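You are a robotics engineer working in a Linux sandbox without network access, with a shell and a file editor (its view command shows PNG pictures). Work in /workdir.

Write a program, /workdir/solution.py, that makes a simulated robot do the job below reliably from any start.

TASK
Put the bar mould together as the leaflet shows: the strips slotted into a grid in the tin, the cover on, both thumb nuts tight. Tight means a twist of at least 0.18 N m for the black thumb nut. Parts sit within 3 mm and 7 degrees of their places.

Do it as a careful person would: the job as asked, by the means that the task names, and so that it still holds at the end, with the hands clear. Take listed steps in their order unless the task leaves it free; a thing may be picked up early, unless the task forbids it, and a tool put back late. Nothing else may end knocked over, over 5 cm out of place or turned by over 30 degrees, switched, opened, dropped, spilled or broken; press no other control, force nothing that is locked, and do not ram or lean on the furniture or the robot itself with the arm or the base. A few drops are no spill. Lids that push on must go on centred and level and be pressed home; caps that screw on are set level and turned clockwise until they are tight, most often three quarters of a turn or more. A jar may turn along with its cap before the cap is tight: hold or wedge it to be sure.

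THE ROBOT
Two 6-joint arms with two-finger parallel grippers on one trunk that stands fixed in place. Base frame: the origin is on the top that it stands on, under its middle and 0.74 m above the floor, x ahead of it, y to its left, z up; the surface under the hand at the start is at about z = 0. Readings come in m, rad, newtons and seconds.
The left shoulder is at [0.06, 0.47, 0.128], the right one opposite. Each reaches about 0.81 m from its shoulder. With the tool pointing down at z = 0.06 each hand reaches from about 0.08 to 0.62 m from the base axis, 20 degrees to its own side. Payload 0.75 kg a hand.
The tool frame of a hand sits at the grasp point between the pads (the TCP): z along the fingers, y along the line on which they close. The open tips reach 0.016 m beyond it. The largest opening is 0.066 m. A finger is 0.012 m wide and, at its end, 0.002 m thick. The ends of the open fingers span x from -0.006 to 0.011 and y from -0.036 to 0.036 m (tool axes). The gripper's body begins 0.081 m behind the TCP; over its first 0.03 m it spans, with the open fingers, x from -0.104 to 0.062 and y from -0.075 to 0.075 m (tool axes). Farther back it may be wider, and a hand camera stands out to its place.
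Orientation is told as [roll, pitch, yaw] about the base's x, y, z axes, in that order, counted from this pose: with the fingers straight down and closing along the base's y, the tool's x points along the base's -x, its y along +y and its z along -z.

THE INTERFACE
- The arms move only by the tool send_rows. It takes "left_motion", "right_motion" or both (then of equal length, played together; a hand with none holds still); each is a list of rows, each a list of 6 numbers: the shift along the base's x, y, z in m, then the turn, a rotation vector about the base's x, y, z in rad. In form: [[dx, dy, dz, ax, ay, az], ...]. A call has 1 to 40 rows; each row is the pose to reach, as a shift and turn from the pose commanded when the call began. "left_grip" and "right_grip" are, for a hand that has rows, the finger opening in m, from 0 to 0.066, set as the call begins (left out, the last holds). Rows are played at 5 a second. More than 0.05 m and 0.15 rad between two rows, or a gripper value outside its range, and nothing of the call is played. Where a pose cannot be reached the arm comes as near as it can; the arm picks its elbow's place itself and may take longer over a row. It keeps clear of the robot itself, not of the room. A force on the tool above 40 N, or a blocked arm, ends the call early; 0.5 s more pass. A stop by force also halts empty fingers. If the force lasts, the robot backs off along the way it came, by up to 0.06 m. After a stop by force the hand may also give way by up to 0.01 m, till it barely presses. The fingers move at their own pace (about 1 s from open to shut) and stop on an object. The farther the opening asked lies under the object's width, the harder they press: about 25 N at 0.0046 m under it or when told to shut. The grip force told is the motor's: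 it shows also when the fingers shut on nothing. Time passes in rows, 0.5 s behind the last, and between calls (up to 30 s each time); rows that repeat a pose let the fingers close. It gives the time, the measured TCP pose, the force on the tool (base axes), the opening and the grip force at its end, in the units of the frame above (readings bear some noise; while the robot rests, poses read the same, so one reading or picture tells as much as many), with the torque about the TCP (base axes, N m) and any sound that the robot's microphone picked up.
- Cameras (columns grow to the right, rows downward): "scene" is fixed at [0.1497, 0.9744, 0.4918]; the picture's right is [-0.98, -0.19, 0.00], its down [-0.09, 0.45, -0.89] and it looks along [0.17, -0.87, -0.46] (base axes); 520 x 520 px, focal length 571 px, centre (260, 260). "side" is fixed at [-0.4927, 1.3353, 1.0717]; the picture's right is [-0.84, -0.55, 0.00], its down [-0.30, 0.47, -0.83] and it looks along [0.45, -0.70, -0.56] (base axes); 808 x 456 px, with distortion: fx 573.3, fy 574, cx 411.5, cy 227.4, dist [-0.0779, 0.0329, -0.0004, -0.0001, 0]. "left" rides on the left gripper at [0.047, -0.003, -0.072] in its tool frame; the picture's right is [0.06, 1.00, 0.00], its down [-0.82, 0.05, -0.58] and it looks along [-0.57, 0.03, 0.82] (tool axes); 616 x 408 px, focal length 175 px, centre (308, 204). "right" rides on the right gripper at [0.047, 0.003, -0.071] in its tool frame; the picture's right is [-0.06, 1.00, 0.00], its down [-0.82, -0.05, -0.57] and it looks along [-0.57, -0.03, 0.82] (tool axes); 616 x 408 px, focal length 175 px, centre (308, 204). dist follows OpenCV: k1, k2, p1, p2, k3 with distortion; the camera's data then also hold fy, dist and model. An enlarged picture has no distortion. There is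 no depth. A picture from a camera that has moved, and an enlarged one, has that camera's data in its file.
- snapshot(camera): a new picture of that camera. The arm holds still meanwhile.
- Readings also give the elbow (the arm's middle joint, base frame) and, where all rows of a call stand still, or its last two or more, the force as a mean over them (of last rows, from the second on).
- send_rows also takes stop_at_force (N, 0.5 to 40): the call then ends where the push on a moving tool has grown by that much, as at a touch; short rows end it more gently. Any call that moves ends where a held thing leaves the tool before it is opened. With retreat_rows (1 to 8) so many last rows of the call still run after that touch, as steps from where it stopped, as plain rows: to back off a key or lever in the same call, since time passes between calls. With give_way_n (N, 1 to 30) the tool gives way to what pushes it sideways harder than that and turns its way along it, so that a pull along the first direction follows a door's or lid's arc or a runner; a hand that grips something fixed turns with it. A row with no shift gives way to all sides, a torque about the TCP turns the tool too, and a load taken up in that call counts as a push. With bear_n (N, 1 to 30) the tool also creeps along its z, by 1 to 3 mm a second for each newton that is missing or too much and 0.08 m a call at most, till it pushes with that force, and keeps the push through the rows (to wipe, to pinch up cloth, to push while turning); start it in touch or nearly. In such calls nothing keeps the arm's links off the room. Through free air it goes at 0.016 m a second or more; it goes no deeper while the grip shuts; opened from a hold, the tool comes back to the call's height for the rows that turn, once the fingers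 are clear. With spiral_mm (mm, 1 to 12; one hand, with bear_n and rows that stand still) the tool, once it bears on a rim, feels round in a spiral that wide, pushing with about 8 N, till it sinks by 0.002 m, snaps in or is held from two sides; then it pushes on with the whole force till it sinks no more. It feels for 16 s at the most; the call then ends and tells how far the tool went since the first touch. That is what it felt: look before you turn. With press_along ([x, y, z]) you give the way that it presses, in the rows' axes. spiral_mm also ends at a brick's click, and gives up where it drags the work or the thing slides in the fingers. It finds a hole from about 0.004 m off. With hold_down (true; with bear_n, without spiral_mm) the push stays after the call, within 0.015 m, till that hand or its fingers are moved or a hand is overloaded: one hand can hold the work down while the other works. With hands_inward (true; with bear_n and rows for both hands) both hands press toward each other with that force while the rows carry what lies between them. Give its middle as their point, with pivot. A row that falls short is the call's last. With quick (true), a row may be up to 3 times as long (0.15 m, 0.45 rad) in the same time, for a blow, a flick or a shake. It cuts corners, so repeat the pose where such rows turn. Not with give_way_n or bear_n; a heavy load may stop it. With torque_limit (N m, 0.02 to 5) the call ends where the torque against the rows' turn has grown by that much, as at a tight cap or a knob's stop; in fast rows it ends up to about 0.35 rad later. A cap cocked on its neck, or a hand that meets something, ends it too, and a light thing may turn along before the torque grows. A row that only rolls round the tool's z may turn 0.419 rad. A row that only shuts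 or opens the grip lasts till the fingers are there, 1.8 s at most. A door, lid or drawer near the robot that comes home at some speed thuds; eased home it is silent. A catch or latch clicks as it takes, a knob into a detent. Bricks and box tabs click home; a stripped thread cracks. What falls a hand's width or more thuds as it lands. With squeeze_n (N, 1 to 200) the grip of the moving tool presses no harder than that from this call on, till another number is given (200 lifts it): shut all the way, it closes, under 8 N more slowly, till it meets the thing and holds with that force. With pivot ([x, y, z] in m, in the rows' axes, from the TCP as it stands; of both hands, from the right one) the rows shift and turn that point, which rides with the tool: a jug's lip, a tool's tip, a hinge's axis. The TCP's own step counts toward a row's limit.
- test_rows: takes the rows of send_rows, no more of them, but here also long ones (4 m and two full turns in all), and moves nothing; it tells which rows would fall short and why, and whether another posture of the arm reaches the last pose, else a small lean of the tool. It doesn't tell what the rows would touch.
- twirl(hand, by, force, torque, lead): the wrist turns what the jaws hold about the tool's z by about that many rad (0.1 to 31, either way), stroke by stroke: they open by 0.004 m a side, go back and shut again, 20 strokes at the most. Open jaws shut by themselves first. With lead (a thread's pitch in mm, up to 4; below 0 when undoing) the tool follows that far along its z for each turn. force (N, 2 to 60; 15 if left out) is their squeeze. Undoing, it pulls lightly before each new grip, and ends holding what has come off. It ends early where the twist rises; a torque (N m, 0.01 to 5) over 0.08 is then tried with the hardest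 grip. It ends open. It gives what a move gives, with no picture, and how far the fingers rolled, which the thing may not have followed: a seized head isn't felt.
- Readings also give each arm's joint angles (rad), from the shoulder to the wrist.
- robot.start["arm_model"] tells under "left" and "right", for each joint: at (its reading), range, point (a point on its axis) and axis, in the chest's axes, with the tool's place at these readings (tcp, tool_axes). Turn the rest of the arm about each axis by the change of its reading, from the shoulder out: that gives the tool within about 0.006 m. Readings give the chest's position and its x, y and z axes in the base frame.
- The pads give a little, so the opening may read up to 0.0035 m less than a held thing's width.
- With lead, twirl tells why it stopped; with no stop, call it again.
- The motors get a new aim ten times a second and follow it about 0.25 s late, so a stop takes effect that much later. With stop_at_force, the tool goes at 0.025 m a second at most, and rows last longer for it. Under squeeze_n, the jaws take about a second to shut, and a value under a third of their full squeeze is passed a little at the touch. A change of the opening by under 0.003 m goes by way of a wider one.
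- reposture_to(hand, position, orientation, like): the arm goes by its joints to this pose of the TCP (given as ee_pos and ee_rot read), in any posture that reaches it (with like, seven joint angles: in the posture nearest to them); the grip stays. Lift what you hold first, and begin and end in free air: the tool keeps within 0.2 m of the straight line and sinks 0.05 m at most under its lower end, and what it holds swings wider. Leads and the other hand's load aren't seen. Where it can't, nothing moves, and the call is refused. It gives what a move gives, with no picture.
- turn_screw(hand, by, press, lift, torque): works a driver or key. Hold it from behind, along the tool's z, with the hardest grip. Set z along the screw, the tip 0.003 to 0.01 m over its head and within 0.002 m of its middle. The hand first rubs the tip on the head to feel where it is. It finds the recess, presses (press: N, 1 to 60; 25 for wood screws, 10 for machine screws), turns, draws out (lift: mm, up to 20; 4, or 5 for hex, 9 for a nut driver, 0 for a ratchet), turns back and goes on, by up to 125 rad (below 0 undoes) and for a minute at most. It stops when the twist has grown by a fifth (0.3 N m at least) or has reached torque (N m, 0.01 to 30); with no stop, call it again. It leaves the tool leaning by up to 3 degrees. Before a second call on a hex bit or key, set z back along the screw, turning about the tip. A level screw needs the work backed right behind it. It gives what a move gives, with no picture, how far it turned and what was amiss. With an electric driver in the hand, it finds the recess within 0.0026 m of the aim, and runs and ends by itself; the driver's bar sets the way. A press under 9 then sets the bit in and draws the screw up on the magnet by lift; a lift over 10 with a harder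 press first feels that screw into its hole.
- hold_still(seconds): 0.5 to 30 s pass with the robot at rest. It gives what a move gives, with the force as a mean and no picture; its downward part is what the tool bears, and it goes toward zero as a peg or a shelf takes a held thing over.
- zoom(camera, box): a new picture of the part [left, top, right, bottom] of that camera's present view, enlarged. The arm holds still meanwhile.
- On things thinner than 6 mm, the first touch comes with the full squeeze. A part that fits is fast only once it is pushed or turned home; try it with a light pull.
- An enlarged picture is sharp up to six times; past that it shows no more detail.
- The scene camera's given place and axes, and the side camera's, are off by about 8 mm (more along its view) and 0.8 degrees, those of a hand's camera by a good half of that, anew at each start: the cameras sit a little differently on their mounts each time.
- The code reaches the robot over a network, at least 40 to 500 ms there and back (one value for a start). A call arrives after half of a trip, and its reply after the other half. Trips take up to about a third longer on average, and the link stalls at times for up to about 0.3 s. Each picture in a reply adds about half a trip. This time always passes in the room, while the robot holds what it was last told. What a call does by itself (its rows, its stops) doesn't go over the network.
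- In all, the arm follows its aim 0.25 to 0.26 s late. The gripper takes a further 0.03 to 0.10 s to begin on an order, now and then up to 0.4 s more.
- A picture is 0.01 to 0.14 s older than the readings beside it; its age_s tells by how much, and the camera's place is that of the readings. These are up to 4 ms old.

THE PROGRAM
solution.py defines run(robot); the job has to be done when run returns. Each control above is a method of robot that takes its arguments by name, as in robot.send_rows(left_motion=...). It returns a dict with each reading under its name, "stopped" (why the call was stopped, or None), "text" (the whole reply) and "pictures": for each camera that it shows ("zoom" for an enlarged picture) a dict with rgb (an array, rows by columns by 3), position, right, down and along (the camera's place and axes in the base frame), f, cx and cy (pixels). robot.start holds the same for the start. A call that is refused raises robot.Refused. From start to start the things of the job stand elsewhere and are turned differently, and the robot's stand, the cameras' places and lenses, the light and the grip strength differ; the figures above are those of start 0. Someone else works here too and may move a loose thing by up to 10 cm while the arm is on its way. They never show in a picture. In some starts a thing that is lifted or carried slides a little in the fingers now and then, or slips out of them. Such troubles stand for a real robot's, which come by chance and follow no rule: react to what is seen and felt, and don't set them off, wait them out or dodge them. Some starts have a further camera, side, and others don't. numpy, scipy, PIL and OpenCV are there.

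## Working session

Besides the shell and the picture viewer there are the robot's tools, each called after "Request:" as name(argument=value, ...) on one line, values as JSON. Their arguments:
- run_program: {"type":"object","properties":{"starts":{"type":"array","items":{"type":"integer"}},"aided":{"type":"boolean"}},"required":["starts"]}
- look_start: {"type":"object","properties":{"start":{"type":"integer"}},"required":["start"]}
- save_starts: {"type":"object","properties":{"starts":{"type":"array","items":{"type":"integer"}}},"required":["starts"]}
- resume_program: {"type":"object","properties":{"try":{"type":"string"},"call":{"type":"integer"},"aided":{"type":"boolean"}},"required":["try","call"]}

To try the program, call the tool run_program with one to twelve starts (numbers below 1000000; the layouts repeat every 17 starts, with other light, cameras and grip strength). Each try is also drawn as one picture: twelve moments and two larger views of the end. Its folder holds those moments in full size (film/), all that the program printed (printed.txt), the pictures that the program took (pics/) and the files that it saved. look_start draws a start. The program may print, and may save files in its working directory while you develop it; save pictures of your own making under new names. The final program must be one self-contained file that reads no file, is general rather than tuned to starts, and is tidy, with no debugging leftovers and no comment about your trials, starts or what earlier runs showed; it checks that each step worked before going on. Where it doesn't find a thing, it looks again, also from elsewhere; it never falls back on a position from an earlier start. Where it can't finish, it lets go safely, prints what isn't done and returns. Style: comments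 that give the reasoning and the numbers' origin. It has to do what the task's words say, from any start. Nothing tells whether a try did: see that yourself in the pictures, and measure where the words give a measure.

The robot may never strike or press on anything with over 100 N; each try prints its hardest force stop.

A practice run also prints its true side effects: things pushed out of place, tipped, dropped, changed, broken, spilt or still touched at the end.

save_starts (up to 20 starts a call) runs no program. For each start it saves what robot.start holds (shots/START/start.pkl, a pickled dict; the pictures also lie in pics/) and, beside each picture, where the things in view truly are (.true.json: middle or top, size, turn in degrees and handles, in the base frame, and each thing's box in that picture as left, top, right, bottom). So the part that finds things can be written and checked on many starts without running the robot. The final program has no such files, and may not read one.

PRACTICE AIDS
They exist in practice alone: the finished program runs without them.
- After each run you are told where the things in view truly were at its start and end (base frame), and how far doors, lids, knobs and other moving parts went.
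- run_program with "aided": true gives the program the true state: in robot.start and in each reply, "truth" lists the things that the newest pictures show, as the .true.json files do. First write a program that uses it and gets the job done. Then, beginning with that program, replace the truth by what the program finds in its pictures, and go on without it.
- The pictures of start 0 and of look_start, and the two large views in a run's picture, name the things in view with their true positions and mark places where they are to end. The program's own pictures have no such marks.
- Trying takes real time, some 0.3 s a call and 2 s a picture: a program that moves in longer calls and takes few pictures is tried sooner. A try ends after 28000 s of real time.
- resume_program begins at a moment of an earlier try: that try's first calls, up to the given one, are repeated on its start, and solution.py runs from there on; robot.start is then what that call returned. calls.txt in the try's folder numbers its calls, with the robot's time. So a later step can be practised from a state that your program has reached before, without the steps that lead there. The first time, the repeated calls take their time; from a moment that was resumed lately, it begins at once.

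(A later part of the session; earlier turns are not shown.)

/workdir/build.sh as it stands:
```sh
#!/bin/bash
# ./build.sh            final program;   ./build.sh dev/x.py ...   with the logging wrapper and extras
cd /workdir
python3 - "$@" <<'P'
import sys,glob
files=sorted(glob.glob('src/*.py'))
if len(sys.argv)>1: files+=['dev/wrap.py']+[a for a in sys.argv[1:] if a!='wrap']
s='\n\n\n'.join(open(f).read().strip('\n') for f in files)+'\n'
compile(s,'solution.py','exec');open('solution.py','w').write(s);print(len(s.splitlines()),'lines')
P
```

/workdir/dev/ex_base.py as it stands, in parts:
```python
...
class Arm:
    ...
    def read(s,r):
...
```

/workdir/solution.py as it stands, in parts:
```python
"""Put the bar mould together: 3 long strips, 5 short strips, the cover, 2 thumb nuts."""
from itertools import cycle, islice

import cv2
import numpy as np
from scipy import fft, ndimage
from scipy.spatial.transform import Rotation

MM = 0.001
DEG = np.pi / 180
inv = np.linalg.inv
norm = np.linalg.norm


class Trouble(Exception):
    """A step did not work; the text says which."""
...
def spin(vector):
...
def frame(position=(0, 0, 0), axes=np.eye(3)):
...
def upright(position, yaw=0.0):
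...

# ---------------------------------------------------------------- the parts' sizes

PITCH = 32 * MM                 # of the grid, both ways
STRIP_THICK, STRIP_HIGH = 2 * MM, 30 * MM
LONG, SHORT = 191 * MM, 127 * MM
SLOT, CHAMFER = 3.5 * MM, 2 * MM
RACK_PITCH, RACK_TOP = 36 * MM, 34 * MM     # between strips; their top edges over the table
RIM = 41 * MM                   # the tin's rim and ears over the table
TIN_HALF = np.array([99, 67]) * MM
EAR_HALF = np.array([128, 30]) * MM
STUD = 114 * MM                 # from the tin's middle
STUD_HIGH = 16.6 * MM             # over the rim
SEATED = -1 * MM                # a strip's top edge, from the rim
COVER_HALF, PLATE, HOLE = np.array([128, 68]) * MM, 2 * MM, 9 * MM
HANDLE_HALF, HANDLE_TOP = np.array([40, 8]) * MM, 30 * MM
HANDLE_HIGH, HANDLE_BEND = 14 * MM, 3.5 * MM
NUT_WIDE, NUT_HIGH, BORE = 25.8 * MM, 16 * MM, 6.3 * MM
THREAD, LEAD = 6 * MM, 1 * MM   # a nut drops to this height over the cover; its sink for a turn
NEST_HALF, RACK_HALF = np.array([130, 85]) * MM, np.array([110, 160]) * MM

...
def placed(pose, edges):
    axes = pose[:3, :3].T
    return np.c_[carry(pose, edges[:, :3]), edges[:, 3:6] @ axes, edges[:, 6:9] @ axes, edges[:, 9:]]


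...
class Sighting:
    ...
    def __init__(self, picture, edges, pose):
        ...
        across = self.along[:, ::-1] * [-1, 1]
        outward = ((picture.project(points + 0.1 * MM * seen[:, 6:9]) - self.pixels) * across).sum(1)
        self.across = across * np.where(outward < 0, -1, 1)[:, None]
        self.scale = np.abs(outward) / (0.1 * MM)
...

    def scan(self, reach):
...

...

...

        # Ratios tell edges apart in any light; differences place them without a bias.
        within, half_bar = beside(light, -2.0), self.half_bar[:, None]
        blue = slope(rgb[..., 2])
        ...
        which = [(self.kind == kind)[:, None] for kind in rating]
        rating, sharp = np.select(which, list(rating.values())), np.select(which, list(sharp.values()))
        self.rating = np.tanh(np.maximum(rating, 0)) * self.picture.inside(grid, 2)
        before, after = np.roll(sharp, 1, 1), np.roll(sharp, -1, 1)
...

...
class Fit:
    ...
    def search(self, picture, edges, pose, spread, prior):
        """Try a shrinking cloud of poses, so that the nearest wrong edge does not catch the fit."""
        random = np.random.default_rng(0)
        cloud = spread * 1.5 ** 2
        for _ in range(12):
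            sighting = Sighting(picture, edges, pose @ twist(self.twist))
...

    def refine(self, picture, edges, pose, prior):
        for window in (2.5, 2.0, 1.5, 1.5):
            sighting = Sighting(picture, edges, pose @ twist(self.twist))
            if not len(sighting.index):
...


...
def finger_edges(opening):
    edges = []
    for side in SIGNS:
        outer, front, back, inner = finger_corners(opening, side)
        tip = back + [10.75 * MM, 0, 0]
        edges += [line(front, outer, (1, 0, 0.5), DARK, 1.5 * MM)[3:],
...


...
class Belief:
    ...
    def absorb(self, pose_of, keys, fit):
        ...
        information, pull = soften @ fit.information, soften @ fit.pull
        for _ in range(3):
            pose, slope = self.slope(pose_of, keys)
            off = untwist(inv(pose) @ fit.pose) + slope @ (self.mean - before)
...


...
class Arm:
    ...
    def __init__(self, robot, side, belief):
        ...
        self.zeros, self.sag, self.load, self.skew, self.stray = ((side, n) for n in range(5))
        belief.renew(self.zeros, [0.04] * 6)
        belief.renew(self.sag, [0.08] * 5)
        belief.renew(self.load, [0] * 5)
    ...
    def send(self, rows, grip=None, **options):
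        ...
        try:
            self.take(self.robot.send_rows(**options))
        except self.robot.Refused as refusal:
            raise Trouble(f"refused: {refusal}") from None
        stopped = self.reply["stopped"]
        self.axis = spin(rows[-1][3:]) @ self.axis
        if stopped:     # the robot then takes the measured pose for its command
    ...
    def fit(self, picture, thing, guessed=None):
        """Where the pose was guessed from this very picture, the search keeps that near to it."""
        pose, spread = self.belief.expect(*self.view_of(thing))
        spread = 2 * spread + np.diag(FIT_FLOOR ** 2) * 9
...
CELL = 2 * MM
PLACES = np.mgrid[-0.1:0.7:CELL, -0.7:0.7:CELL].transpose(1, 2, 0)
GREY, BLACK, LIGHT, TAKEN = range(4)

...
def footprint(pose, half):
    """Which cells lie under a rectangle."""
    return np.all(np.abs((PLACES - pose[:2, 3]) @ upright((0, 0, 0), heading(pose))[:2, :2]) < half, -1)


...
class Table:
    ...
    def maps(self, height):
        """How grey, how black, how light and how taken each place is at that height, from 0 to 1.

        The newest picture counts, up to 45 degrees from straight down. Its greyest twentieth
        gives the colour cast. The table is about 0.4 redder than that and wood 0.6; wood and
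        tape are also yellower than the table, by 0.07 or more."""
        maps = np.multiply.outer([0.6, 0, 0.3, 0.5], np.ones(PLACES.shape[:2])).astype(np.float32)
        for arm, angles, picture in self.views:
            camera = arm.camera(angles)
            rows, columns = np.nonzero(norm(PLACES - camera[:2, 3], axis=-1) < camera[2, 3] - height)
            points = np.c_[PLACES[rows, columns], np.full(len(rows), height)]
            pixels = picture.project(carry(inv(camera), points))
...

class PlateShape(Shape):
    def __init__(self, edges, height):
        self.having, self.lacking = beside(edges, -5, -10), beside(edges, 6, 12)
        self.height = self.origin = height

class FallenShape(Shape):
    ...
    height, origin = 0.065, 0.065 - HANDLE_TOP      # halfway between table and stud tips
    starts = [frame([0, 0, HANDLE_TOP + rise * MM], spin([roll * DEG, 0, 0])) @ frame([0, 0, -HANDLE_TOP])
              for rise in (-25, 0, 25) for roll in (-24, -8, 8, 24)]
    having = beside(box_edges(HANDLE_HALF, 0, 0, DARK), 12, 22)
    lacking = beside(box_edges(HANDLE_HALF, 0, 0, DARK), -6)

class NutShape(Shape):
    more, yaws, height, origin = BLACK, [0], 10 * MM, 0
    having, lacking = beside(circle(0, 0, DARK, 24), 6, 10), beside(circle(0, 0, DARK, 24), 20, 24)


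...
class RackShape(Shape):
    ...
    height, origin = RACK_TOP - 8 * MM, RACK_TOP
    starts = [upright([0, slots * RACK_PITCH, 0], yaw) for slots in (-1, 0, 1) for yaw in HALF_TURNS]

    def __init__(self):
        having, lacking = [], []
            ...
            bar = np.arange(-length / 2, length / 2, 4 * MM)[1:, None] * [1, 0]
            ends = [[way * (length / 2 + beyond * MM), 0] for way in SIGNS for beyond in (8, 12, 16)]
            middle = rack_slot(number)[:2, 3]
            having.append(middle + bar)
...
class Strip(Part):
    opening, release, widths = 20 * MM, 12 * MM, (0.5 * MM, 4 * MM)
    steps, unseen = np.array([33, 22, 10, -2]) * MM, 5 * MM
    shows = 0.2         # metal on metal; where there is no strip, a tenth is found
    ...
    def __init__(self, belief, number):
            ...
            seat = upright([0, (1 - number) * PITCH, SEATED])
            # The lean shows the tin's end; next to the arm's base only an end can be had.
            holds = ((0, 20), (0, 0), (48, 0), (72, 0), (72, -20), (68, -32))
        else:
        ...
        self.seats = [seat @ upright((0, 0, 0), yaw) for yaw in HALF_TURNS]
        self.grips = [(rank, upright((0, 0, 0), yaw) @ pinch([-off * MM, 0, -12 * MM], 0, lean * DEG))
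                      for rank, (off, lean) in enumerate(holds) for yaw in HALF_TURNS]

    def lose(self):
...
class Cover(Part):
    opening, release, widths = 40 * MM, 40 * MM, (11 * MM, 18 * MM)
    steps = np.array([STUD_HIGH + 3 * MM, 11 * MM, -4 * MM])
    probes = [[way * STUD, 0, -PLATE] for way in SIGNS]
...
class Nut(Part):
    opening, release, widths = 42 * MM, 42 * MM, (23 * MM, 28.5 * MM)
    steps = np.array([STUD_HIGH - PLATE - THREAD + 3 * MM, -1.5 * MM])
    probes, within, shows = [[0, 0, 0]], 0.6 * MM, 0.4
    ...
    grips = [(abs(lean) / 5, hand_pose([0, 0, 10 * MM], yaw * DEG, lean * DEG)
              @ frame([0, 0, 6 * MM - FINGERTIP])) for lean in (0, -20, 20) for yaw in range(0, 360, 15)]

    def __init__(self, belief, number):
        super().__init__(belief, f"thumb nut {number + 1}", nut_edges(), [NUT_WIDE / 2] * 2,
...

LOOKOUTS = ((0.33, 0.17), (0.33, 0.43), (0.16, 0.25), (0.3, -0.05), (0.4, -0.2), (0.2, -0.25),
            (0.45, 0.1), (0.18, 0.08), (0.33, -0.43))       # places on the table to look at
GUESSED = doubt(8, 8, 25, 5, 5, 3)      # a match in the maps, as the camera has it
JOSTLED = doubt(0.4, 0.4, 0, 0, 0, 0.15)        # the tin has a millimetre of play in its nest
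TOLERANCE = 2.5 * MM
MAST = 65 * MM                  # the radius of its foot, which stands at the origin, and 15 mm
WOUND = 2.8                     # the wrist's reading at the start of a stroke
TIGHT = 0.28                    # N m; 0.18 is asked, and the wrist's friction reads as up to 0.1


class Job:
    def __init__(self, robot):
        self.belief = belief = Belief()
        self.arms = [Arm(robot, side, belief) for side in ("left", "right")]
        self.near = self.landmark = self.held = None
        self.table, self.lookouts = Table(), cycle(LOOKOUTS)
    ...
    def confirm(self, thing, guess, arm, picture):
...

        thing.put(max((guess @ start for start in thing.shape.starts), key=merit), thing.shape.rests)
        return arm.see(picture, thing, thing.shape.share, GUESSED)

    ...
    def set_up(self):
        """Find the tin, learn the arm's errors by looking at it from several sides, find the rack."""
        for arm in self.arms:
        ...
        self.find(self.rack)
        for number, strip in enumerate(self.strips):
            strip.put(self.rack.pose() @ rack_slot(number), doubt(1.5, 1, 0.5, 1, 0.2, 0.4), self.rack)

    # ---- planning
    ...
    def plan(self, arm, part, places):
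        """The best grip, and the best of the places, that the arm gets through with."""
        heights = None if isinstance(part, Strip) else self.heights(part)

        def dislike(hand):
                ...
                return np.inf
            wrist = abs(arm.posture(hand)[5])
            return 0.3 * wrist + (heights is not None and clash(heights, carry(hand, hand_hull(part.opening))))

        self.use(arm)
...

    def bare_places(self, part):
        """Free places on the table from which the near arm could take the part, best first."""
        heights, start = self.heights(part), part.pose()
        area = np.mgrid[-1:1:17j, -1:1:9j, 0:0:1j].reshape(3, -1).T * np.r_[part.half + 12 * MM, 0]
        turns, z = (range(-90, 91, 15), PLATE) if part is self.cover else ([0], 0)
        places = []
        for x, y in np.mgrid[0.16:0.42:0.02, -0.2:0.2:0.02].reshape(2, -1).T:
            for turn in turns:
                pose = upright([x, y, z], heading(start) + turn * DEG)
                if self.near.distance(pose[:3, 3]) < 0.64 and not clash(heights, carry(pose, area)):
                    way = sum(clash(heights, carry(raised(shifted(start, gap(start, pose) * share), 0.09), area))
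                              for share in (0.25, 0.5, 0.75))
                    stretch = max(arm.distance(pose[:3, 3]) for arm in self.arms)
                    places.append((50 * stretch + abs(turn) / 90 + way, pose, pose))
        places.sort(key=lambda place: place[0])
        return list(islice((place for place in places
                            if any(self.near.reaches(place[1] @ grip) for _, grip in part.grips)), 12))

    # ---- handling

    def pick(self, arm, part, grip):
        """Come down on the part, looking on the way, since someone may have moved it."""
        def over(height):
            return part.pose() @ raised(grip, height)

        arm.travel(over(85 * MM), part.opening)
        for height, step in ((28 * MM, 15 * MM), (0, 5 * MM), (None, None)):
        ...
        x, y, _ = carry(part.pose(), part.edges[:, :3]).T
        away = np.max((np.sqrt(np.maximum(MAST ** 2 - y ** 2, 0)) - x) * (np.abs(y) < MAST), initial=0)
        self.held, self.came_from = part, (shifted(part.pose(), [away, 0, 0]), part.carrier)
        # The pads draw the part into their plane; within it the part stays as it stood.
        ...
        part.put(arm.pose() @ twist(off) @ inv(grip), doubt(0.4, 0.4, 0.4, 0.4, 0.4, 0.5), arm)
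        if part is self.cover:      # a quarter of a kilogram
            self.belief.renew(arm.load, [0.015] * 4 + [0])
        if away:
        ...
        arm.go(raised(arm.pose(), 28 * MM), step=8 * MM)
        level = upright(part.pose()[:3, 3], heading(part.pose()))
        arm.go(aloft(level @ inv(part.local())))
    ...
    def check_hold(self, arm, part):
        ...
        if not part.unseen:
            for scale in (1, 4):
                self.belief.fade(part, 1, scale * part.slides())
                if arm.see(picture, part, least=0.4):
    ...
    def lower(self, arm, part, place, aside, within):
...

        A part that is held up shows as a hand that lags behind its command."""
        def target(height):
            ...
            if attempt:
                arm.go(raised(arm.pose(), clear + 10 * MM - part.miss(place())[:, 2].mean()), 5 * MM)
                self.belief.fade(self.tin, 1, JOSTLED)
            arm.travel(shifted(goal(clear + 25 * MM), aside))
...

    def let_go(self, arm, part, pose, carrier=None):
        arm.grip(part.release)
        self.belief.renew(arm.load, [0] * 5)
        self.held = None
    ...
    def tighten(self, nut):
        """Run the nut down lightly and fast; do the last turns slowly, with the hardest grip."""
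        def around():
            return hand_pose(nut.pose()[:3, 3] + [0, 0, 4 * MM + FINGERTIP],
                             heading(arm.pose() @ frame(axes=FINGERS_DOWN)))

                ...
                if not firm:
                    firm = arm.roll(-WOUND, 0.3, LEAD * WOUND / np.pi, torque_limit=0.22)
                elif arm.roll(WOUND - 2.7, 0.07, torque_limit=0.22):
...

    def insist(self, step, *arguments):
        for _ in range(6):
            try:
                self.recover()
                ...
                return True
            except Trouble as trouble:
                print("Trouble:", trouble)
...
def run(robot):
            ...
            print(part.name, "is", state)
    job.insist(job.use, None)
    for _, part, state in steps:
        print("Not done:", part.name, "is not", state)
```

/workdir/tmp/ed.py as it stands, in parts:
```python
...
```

```bash
cd /workdir; cp solution.py tmp/before.py; cat > tmp/e.py <<'E'
exec(open('/workdir/tmp/ed.py').read())
sub('10','''"""Put the bar mould together: 3 long strips, 5 short strips, the cover, 2 thumb nuts."""
''','''"""Put the bar mould together: 3 long strips, 5 short strips, the cover, 2 thumb nuts.

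The slots and holes leave about a millimetre of play, while the arms' readings are off by several
millimetres and degrees. So the hands' cameras do the measuring:

1. Pictures from high up are joined into maps of the table, in which each thing is searched for.
2. The edges of a thing's known shape are fitted to every picture of it, lying or held.
3. One Kalman filter takes in all fits, and so learns the things' poses and the arms' errors.

The arm nearer to the tin does the work; the other hands over, by way of the table, what lies too
far off. Every step is checked by sight or by feel, and is begun anew if it has not worked.
"""
''')
between('20','# ---',None,'''# ---------------------------------------------------------------- the parts' sizes

# All as measured on the parts; "half" is half the length and half the width.
PITCH = 32 * MM                             # of the grid, both ways
STRIP_THICK, STRIP_HIGH = 2 * MM, 30 * MM
LONG, SHORT = 191 * MM, 127 * MM
SLOT, CHAMFER = 3.5 * MM, 2 * MM
RACK_PITCH, RACK_TOP = 36 * MM, 34 * MM     # between strips; their top edges over the table
RIM = 41 * MM                               # the tin's rim and ears over the table
TIN_HALF, EAR_HALF = np.array([99, 67]) * MM, np.array([128, 30]) * MM
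STUD, STUD_HIGH = 114 * MM, 16.6 * MM       # from the tin's middle; its tip over the rim
SEATED = -1 * MM                            # a strip's top edge, from the rim
COVER_HALF, PLATE = np.array([128, 68]) * MM, 2 * MM
HANDLE_HALF, HANDLE_TOP = np.array([40, 8]) * MM, 30 * MM
HANDLE_HIGH, HANDLE_BEND = 14 * MM, 3.5 * MM
NUT_WIDE, NUT_HIGH, BORE = 25.8 * MM, 16 * MM, 6.3 * MM
THREAD, LEAD = 6 * MM, 1 * MM               # a nut drops to this height over the cover; one turn
NEST_HALF, RACK_HALF = np.array([130, 85]) * MM, np.array([110, 160]) * MM      # the wooden holders
''')
# 30
sub('30','''    return np.c_[carry(pose, edges[:, :3]), edges[:, 3:6] @ axes, edges[:, 6:9] @ axes, edges[:, 9:]]
''','''    tangent, outward = edges[:, 3:6] @ axes, edges[:, 6:9] @ axes
    return np.c_[carry(pose, edges[:, :3]), tangent, outward, edges[:, 9:]]
''')
sub('30','''        outward = ((picture.project(points + 0.1 * MM * seen[:, 6:9]) - self.pixels) * across).sum(1)
''','''        outward = picture.project(points + 0.1 * MM * seen[:, 6:9]) - self.pixels
        outward = (outward * across).sum(1)
''')
sub('30','''        rating, sharp = np.select(which, list(rating.values())), np.select(which, list(sharp.values()))
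''','''        rating, sharp = (np.select(which, list(cases.values())) for cases in (rating, sharp))
''')
sub('30','''        # Ratios tell edges apart in any light; differences place them without a bias.
''','''        # Ratios tell edges apart in any light; differences place them without a bias. Each rating
        # is divided by the contrast of a weak edge of its kind. On a scale of 255, lit metal is
        # lighter than 55 and black plastic darker than 140.
''')
sub('30','''        """Try a shrinking cloud of poses, so that the nearest wrong edge does not catch the fit."""
''','''        """Try a shrinking cloud of poses, so that the nearest wrong edge does not catch the fit.

        Each round keeps the best 40 of 1500, till the cloud moves no edge by a pixel."""
''')
sub('30','''    def refine(self, picture, edges, pose, prior):
''','''    def refine(self, picture, edges, pose, prior):
        """Least squares on the nearest peaks, in windows of so many pixels; outliers count less."""
''')
sub('35','''    edges = []
    for a in SIGNS:
        edges += [line((7 * MM - long, a * wide, 0), (long - 7 * MM, a * wide, 0), (0, a, 0), METAL),
''','''    edges, straight = [], long - 7 * MM
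    for a in SIGNS:
        edges += [line((-straight, a * wide, 0), (straight, a * wide, 0), (0, a, 0), METAL),
''')
sub('60','''    return np.all(np.abs((PLACES - pose[:2, 3]) @ upright((0, 0, 0), heading(pose))[:2, :2]) < half, -1)
''','''    axes = spin([0, 0, heading(pose)])[:2, :2]
    return np.all(np.abs((PLACES - pose[:2, 3]) @ axes) < half, -1)
''')
sub('60','''            rows, columns = np.nonzero(norm(PLACES - camera[:2, 3], axis=-1) < camera[2, 3] - height)
''','''            radius = camera[2, 3] - height
            rows, columns = np.nonzero(norm(PLACES - camera[:2, 3], axis=-1) < radius)
''')
sub('60','''        """How grey, how black, how light and how taken each place is at that height, from 0 to 1.

        The newest picture counts, up to 45 degrees from straight down. Its greyest twentieth
        gives the colour cast. The table is about 0.4 redder than that and wood 0.6; wood and
        tape are also yellower than the table, by 0.07 or more."""
''','''        """How grey, how black, how light and how taken each place is at that height, from 0 to 1.

        The newest picture counts, up to 45 degrees from straight down. Its greyest twentieth
        gives the colour cast. The table is about 0.4 redder than that and wood 0.6; wood and
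        tape are also yellower than the table, by 0.07 or more. On a scale of 255 the handle is
        darker than 70, a shiny nut than 130, and metal is mostly lighter than 160. Places not yet
        seen get middling values."""
''')
sub('60','''    starts = [frame([0, 0, HANDLE_TOP + rise * MM], spin([roll * DEG, 0, 0])) @ frame([0, 0, -HANDLE_TOP])
              for rise in (-25, 0, 25) for roll in (-24, -8, 8, 24)]
''','''    # Leaning on the rim, it is rolled about its handle by up to 24 degrees.
    starts = [frame([0, 0, HANDLE_TOP + rise * MM], spin([roll * DEG, 0, 0]))
              @ frame([0, 0, -HANDLE_TOP]) for rise in (-25, 0, 25) for roll in (-24, -8, 8, 24)]
''')
sub('60','''    starts = [upright([0, slots * RACK_PITCH, 0], yaw) for slots in (-1, 0, 1) for yaw in HALF_TURNS]
''','''    starts = [upright([0, slots * RACK_PITCH, 0], yaw)
              for slots in (-1, 0, 1) for yaw in HALF_TURNS]
''')
sub('60','''            ends = [[way * (length / 2 + beyond * MM), 0] for way in SIGNS for beyond in (8, 12, 16)]
''','''            ends = [[way * (length / 2 + past * MM), 0] for way in SIGNS for past in (8, 12, 16)]
''')
sub('60','''class PlateShape(Shape):
''','''class PlateShape(Shape):
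    """Grey just inside an outline, brown just outside."""

''')
sub('60','''class NutShape(Shape):
''','''class NutShape(Shape):
    """Black rings between bore and lobes, brown ones around."""

''')
sub('60','''PLACES = np.mgrid[-0.1:0.7:CELL, -0.7:0.7:CELL].transpose(1, 2, 0)
''','''PLACES = np.mgrid[-0.1:0.7:CELL, -0.7:0.7:CELL].transpose(1, 2, 0)      # all that the hands reach
''')
sub('65','''        self.grips = [(rank, upright((0, 0, 0), yaw) @ pinch([-off * MM, 0, -12 * MM], 0, lean * DEG))
                      for rank, (off, lean) in enumerate(holds) for yaw in HALF_TURNS]
''','''        tips = [pinch([-off * MM, 0, -12 * MM], 0, lean * DEG) for off, lean in holds]
        self.grips = [(rank, upright((0, 0, 0), yaw) @ tip)
                      for rank, tip in enumerate(tips) for yaw in HALF_TURNS]
''')
sub('65','''              @ frame([0, 0, 6 * MM - FINGERTIP])) for lean in (0, -20, 20) for yaw in range(0, 360, 15)]
''','''              @ frame([0, 0, 6 * MM - FINGERTIP]))
             for lean in (0, -20, 20) for yaw in range(0, 360, 15)]
''')
sub('65','''    opening, release, widths = 20 * MM, 12 * MM, (0.5 * MM, 4 * MM)
''','''    # The fingers fit between the rack's strips, 36 mm apart, and open within a 30 mm cell.
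    opening, release, widths = 20 * MM, 12 * MM, (0.5 * MM, 4 * MM)
''')
sub('65','''            # The lean shows the tin's end; next to the arm's base only an end can be had.
''','''            # Millimetres off its middle and degrees of lean, best first. The lean shows the
            # tin's end; next to the arm's base only an end of the strip can be had.
''')
sub('65','''    opening, release, widths = 40 * MM, 40 * MM, (11 * MM, 18 * MM)
''','''    # The 16 mm handle reads up to 3.5 mm less in the pads. The plate hides the tin from above.
    opening, release, widths = 40 * MM, 40 * MM, (11 * MM, 18 * MM)
''')
sub('65','''    opening, release, widths = 42 * MM, 42 * MM, (23 * MM, 28.5 * MM)
''','''    # It is 25 to 27 mm across, as the lobes stand; 42 mm leaves 7 mm a side for turning back.
    opening, release, widths = 42 * MM, 42 * MM, (23 * MM, 28.5 * MM)
''')
sub('50','''        belief.renew(self.zeros, [0.04] * 6)
''','''        # The hand is 2 to 6 degrees off: so much for each joint's zero (rad) and sag (rad for each
        # metre of lever). The camera's mount is some 5 mm and half a degree off, more in depth.
        belief.renew(self.zeros, [0.04] * 6)
''')
sub('50','''        try:
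            self.take(self.robot.send_rows(**options))
        except self.robot.Refused as refusal:
            raise Trouble(f"refused: {refusal}") from None
''','''        self.take(self.robot.send_rows(**options))
''')
sub('50','''        """Where the pose was guessed from this very picture, the search keeps that near to it."""
''','''        """Fit within somewhat more than the believed doubt. Where the pose was guessed from this
        very picture, the search keeps that near to it."""
''')
sub('70','''LOOKOUTS = ((0.33, 0.17), (0.33, 0.43), (0.16, 0.25), (0.3, -0.05), (0.4, -0.2), (0.2, -0.25),
            (0.45, 0.1), (0.18, 0.08), (0.33, -0.43))       # places on the table to look at
GUESSED = doubt(8, 8, 25, 5, 5, 3)      # a match in the maps, as the camera has it
JOSTLED = doubt(0.4, 0.4, 0, 0, 0, 0.15)        # the tin has a millimetre of play in its nest
TOLERANCE = 2.5 * MM
MAST = 65 * MM                  # the radius of its foot, which stands at the origin, and 15 mm
WOUND = 2.8                     # the wrist's reading at the start of a stroke
TIGHT = 0.28                    # N m; 0.18 is asked, and the wrist's friction reads as up to 0.1
''','''# Places to look at. A picture maps some 0.3 m across, so together they cover the hands' reach.
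LOOKOUTS = ((0.33, 0.17), (0.33, 0.43), (0.16, 0.25), (0.3, -0.05), (0.4, -0.2), (0.2, -0.25),
            (0.45, 0.1), (0.18, 0.08), (0.33, -0.43))
GUESSED = doubt(8, 8, 25, 5, 5, 3)          # a match in the maps, as the camera has it
JOSTLED = doubt(0.4, 0.4, 0, 0, 0, 0.15)    # the tin has a millimetre of play in its nest
TOLERANCE = 2.5 * MM    # 3 mm is asked, and a fit is good to 0.5 mm
MAST = 65 * MM          # the radius of its foot, which stands at the origin, and 15 mm
WOUND = 2.8             # the wrist's reading at the start of a stroke, near the end of its range
SEATING = 0.22          # N m; a stroke ends here, above the 0.12 that a free nut may read
TIGHT = 0.28            # N m; 0.18 is asked, and the wrist's friction reads as up to 0.1
''')
sub('70','torque_limit=0.22','torque_limit=SEATING',0)
sub('70','''        self.belief = belief = Belief()
        self.arms''','''        self.robot = robot
        self.belief = belief = Belief()
        self.arms''')
sub('70','self.near = self.landmark = self.held = None','self.near = self.landmark = self.held = self.came_from = None')
sub('70','''        thing.put(max((guess @ start for start in thing.shape.starts), key=merit), thing.shape.rests)
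''','''        best = max((guess @ start for start in thing.shape.starts), key=merit)
        thing.put(best, thing.shape.rests)
''')
sub('70','''        """Find the tin, learn the arm's errors by looking at it from several sides, find the rack."""''','''        """Find the tin, learn the arm's errors by looking at it from three sides, find the rack."""''')
sub('70','''        for number, strip in enumerate(self.strips):
            strip.put(self.rack.pose() @ rack_slot(number), doubt(1.5, 1, 0.5, 1, 0.2, 0.4), self.rack)
''','''        loose = doubt(1.5, 1, 0.5, 1, 0.2, 0.4)     # a strip's play in its slot
        for number, strip in enumerate(self.strips):
            strip.put(self.rack.pose() @ rack_slot(number), loose, self.rack)
''')
sub('70','''            wrist = abs(arm.posture(hand)[5])
            return 0.3 * wrist + (heights is not None and clash(heights, carry(hand, hand_hull(part.opening))))
''','''            cramped = 0 if heights is None else clash(heights, carry(hand, hand_hull(part.opening)))
            return 0.3 * abs(arm.posture(hand)[5]) + cramped    # a centred wrist settles ties
''')
sub('70','''        heights = None if isinstance(part, Strip) else self.heights(part)
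''','''        heights = None if isinstance(part, Strip) else self.heights(part)   # the rack leaves room
''')
between('70','    def bare_places','    # ---- handling','''    def bare_places(self, part):
        """Free places on the table from which the near arm could take the part, best first.

        They lie between the arms, under 0.64 m from a shoulder, the reach with the fingers down."""
        def cramped(pose):
            return clash(heights, carry(pose, area))

        heights, start = self.heights(part), part.pose()
        area = np.mgrid[-1:1:17j, -1:1:9j, 0:0:1j].reshape(3, -1).T * np.r_[part.half + 12 * MM, 0]
        turns, z = (range(-90, 91, 15), PLATE) if part is self.cover else ([0], 0)
        places = []
        for x, y in np.mgrid[0.16:0.42:0.02, -0.2:0.2:0.02].reshape(2, -1).T:
            for turn in turns:
                pose = upright([x, y, z], heading(start) + turn * DEG)
                if self.near.distance(pose[:3, 3]) < 0.64 and not cramped(pose):
                    way = sum(cramped(raised(shifted(start, gap(start, pose) * share), 0.09))
                              for share in (0.25, 0.5, 0.75))
                    # 2 cm more stretch are as bad as a quarter turn.
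                    stretch = max(arm.distance(pose[:3, 3]) for arm in self.arms)
                    places.append((50 * stretch + abs(turn) / 90 + way, pose, pose))
        places.sort(key=lambda place: place[0])
        usable = (place for place in places
                  if any(self.near.reaches(place[1] @ grip) for _, grip in part.grips))
        return list(islice(usable, 12))

''')
sub('70','''        away = np.max((np.sqrt(np.maximum(MAST ** 2 - y ** 2, 0)) - x) * (np.abs(y) < MAST), initial=0)
''','''        overlap = np.sqrt(np.maximum(MAST ** 2 - y ** 2, 0)) - x
        away = np.max(overlap[np.abs(y) < MAST], initial=0)
''')
sub('70','''                arm.go(raised(arm.pose(), clear + 10 * MM - part.miss(place())[:, 2].mean()), 5 * MM)
''','''                stuck = part.miss(place())[:, 2].mean()
                arm.go(raised(arm.pose(), clear + 10 * MM - stuck), 5 * MM)
''')
sub('70','''        A part that is held up shows as a hand that lags behind its command."""''','''        A part that is held up shows as a hand that lags behind its command by more than the 4 mm
        that friction explains. The joints are soft, so such a touch is a gentle one."""''')
sub('70','''        if part is self.cover:      # a quarter of a kilogram
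''','''        if part is self.cover:      # its quarter of a kilogram adds to the arm's sag
''')
sub('70','''        level = upright(part.pose()''','''        # Clear of its slot or of what it leant on, it is brought level on the way up.
        level = upright(part.pose()''')
sub('70','''            for scale in (1, 4):
''','''            for scale in (1, 4):    # first a usual slide, then a large one
''')
sub('70','''        """Run the nut down lightly and fast; do the last turns slowly, with the hardest grip."""
''','''        """Run the nut down lightly and fast; do the last turns slowly, with the hardest grip.

        A fast stroke is 0.9 turns, so five of them leave 1.5 of the thread's 6 turns."""
''')
sub('70','''            for _ in range(3):
                if np.abs(gap(around()''','''            for _ in range(3):      # centre the hand to 1.5 mm and 0.03 rad, or it drags the tin
                if np.abs(gap(around()''')
sub('70','''    def insist(self, step, *arguments):
''','''    def insist(self, step, *arguments):
        """Do a step, from empty hands, up to six times; tell whether it worked."""
''')
sub('70','except Trouble as trouble:','except (Trouble, self.robot.Refused, np.linalg.LinAlgError) as trouble:')
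sub('70','''    def let_go(self, arm, part, pose, carrier=None):
''','''    def let_go(self, arm, part, pose, carrier=None):
        """Open the fingers on a part that rests at this pose, and rise clear of it."""
''')
sub('70','''    job.insist(job.use, None)
''','''    job.insist(job.use, None)       # both hands empty and high up
''')
E
python3 tmp/e.py; ./build.sh; awk 'length>100{print FILENAME":"FNR": "length}' src/*.py; python3 - <<'E'
import ast,difflib
def norm(f):
    t=ast.parse(open(f).read())
    for n in ast.walk(t):
        if isinstance(n,(ast.FunctionDef,ast.ClassDef,ast.Module)) and ast.get_docstring(n): n.body=n.body[1:] or [ast.Pass()]
    return ast.unparse(t).split('\n')
print('\n'.join(l[:170] for l in difflib.unified_diff(norm('/workdir/tmp/before.py'),norm('/workdir/solution.py'),n=0,lineterm='') if l[0]=='+'))
E
grep -n -i -E "trial|earlier run|start [0-9]|layout|debug|seen in|observed" solution.py
```

```text
1571 lines
+++ 
+TIN_HALF, EAR_HALF = (np.array([99, 67]) * MM, np.array([128, 30]) * MM)
+STUD, STUD_HIGH = (114 * MM, 16.6 * MM)
+COVER_HALF, PLATE = (np.array([128, 68]) * MM, 2 * MM)
+    tangent, outward = (edges[:, 3:6] @ axes, edges[:, 6:9] @ axes)
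+    return np.c_[carry(pose, edges[:, :3]), tangent, outward, edges[:, 9:]]
+        outward = picture.project(points + 0.1 * MM * seen[:, 6:9]) - self.pixels
+        outward = (outward * across).sum(1)
+        rating, sharp = (np.select(which, list(cases.values())) for cases in (rating, sharp))
+    edges, straight = ([], long - 7 * MM)
+        edges += [line((-straight, a * wide, 0), (straight, a * wide, 0), (0, a, 0), METAL), line((a * ear, 2 * MM - tab, 0), (a * ear, tab - 2 * MM, 0), (a, 0, 0), META
+        self.take(self.robot.send_rows(**options))
+    axes = spin([0, 0, heading(pose)])[:2, :2]
+    return np.all(np.abs((PLACES - pose[:2, 3]) @ axes) < half, -1)
+            radius = camera[2, 3] - height
+            rows, columns = np.nonzero(norm(PLACES - camera[:2, 3], axis=-1) < radius)
+            ends = [[way * (length / 2 + past * MM), 0] for way in SIGNS for past in (8, 12, 16)]
+        tips = [pinch([-off * MM, 0, -12 * MM], 0, lean * DEG) for off, lean in holds]
+        self.grips = [(rank, upright((0, 0, 0), yaw) @ tip) for rank, tip in enumerate(tips) for yaw in HALF_TURNS]
+SEATING = 0.22
+        self.robot = robot
+        self.near = self.landmark = self.held = self.came_from = None
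+        best = max((guess @ start for start in thing.shape.starts), key=merit)
+        thing.put(best, thing.shape.rests)
+        loose = doubt(1.5, 1, 0.5, 1, 0.2, 0.4)
+            strip.put(self.rack.pose() @ rack_slot(number), loose, self.rack)
+            cramped = 0 if heights is None else clash(heights, carry(hand, hand_hull(part.opening)))
+            return 0.3 * abs(arm.posture(hand)[5]) + cramped
+
+        def cramped(pose):
+            return clash(heights, carry(pose, area))
+                if self.near.distance(pose[:3, 3]) < 0.64 and (not cramped(pose)):
+                    way = sum((cramped(raised(shifted(start, gap(start, pose) * share), 0.09)) for share in (0.25, 0.5, 0.75)))
+        usable = (place for place in places if any((self.near.reaches(place[1] @ grip) for _, grip in part.grips)))
+        return list(islice(usable, 12))
+        overlap = np.sqrt(np.maximum(MAST ** 2 - y ** 2, 0)) - x
+        away = np.max(overlap[np.abs(y) < MAST], initial=0)
+                stuck = part.miss(place())[:, 2].mean()
+                arm.go(raised(arm.pose(), clear + 10 * MM - stuck), 5 * MM)
+                    firm = arm.roll(-WOUND, 0.3, LEAD * WOUND / np.pi, torque_limit=SEATING)
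+                elif arm.roll(WOUND - 2.7, 0.07, torque_limit=SEATING):
+            except (Trouble, self.robot.Refused, np.linalg.LinAlgError) as trouble:
```

```bash
cd /workdir; cp solution.py tmp/final_036.py; cp -r src tmp/src_036; grep -c "def experiment\|pickle" solution.py
```

```text
0
```

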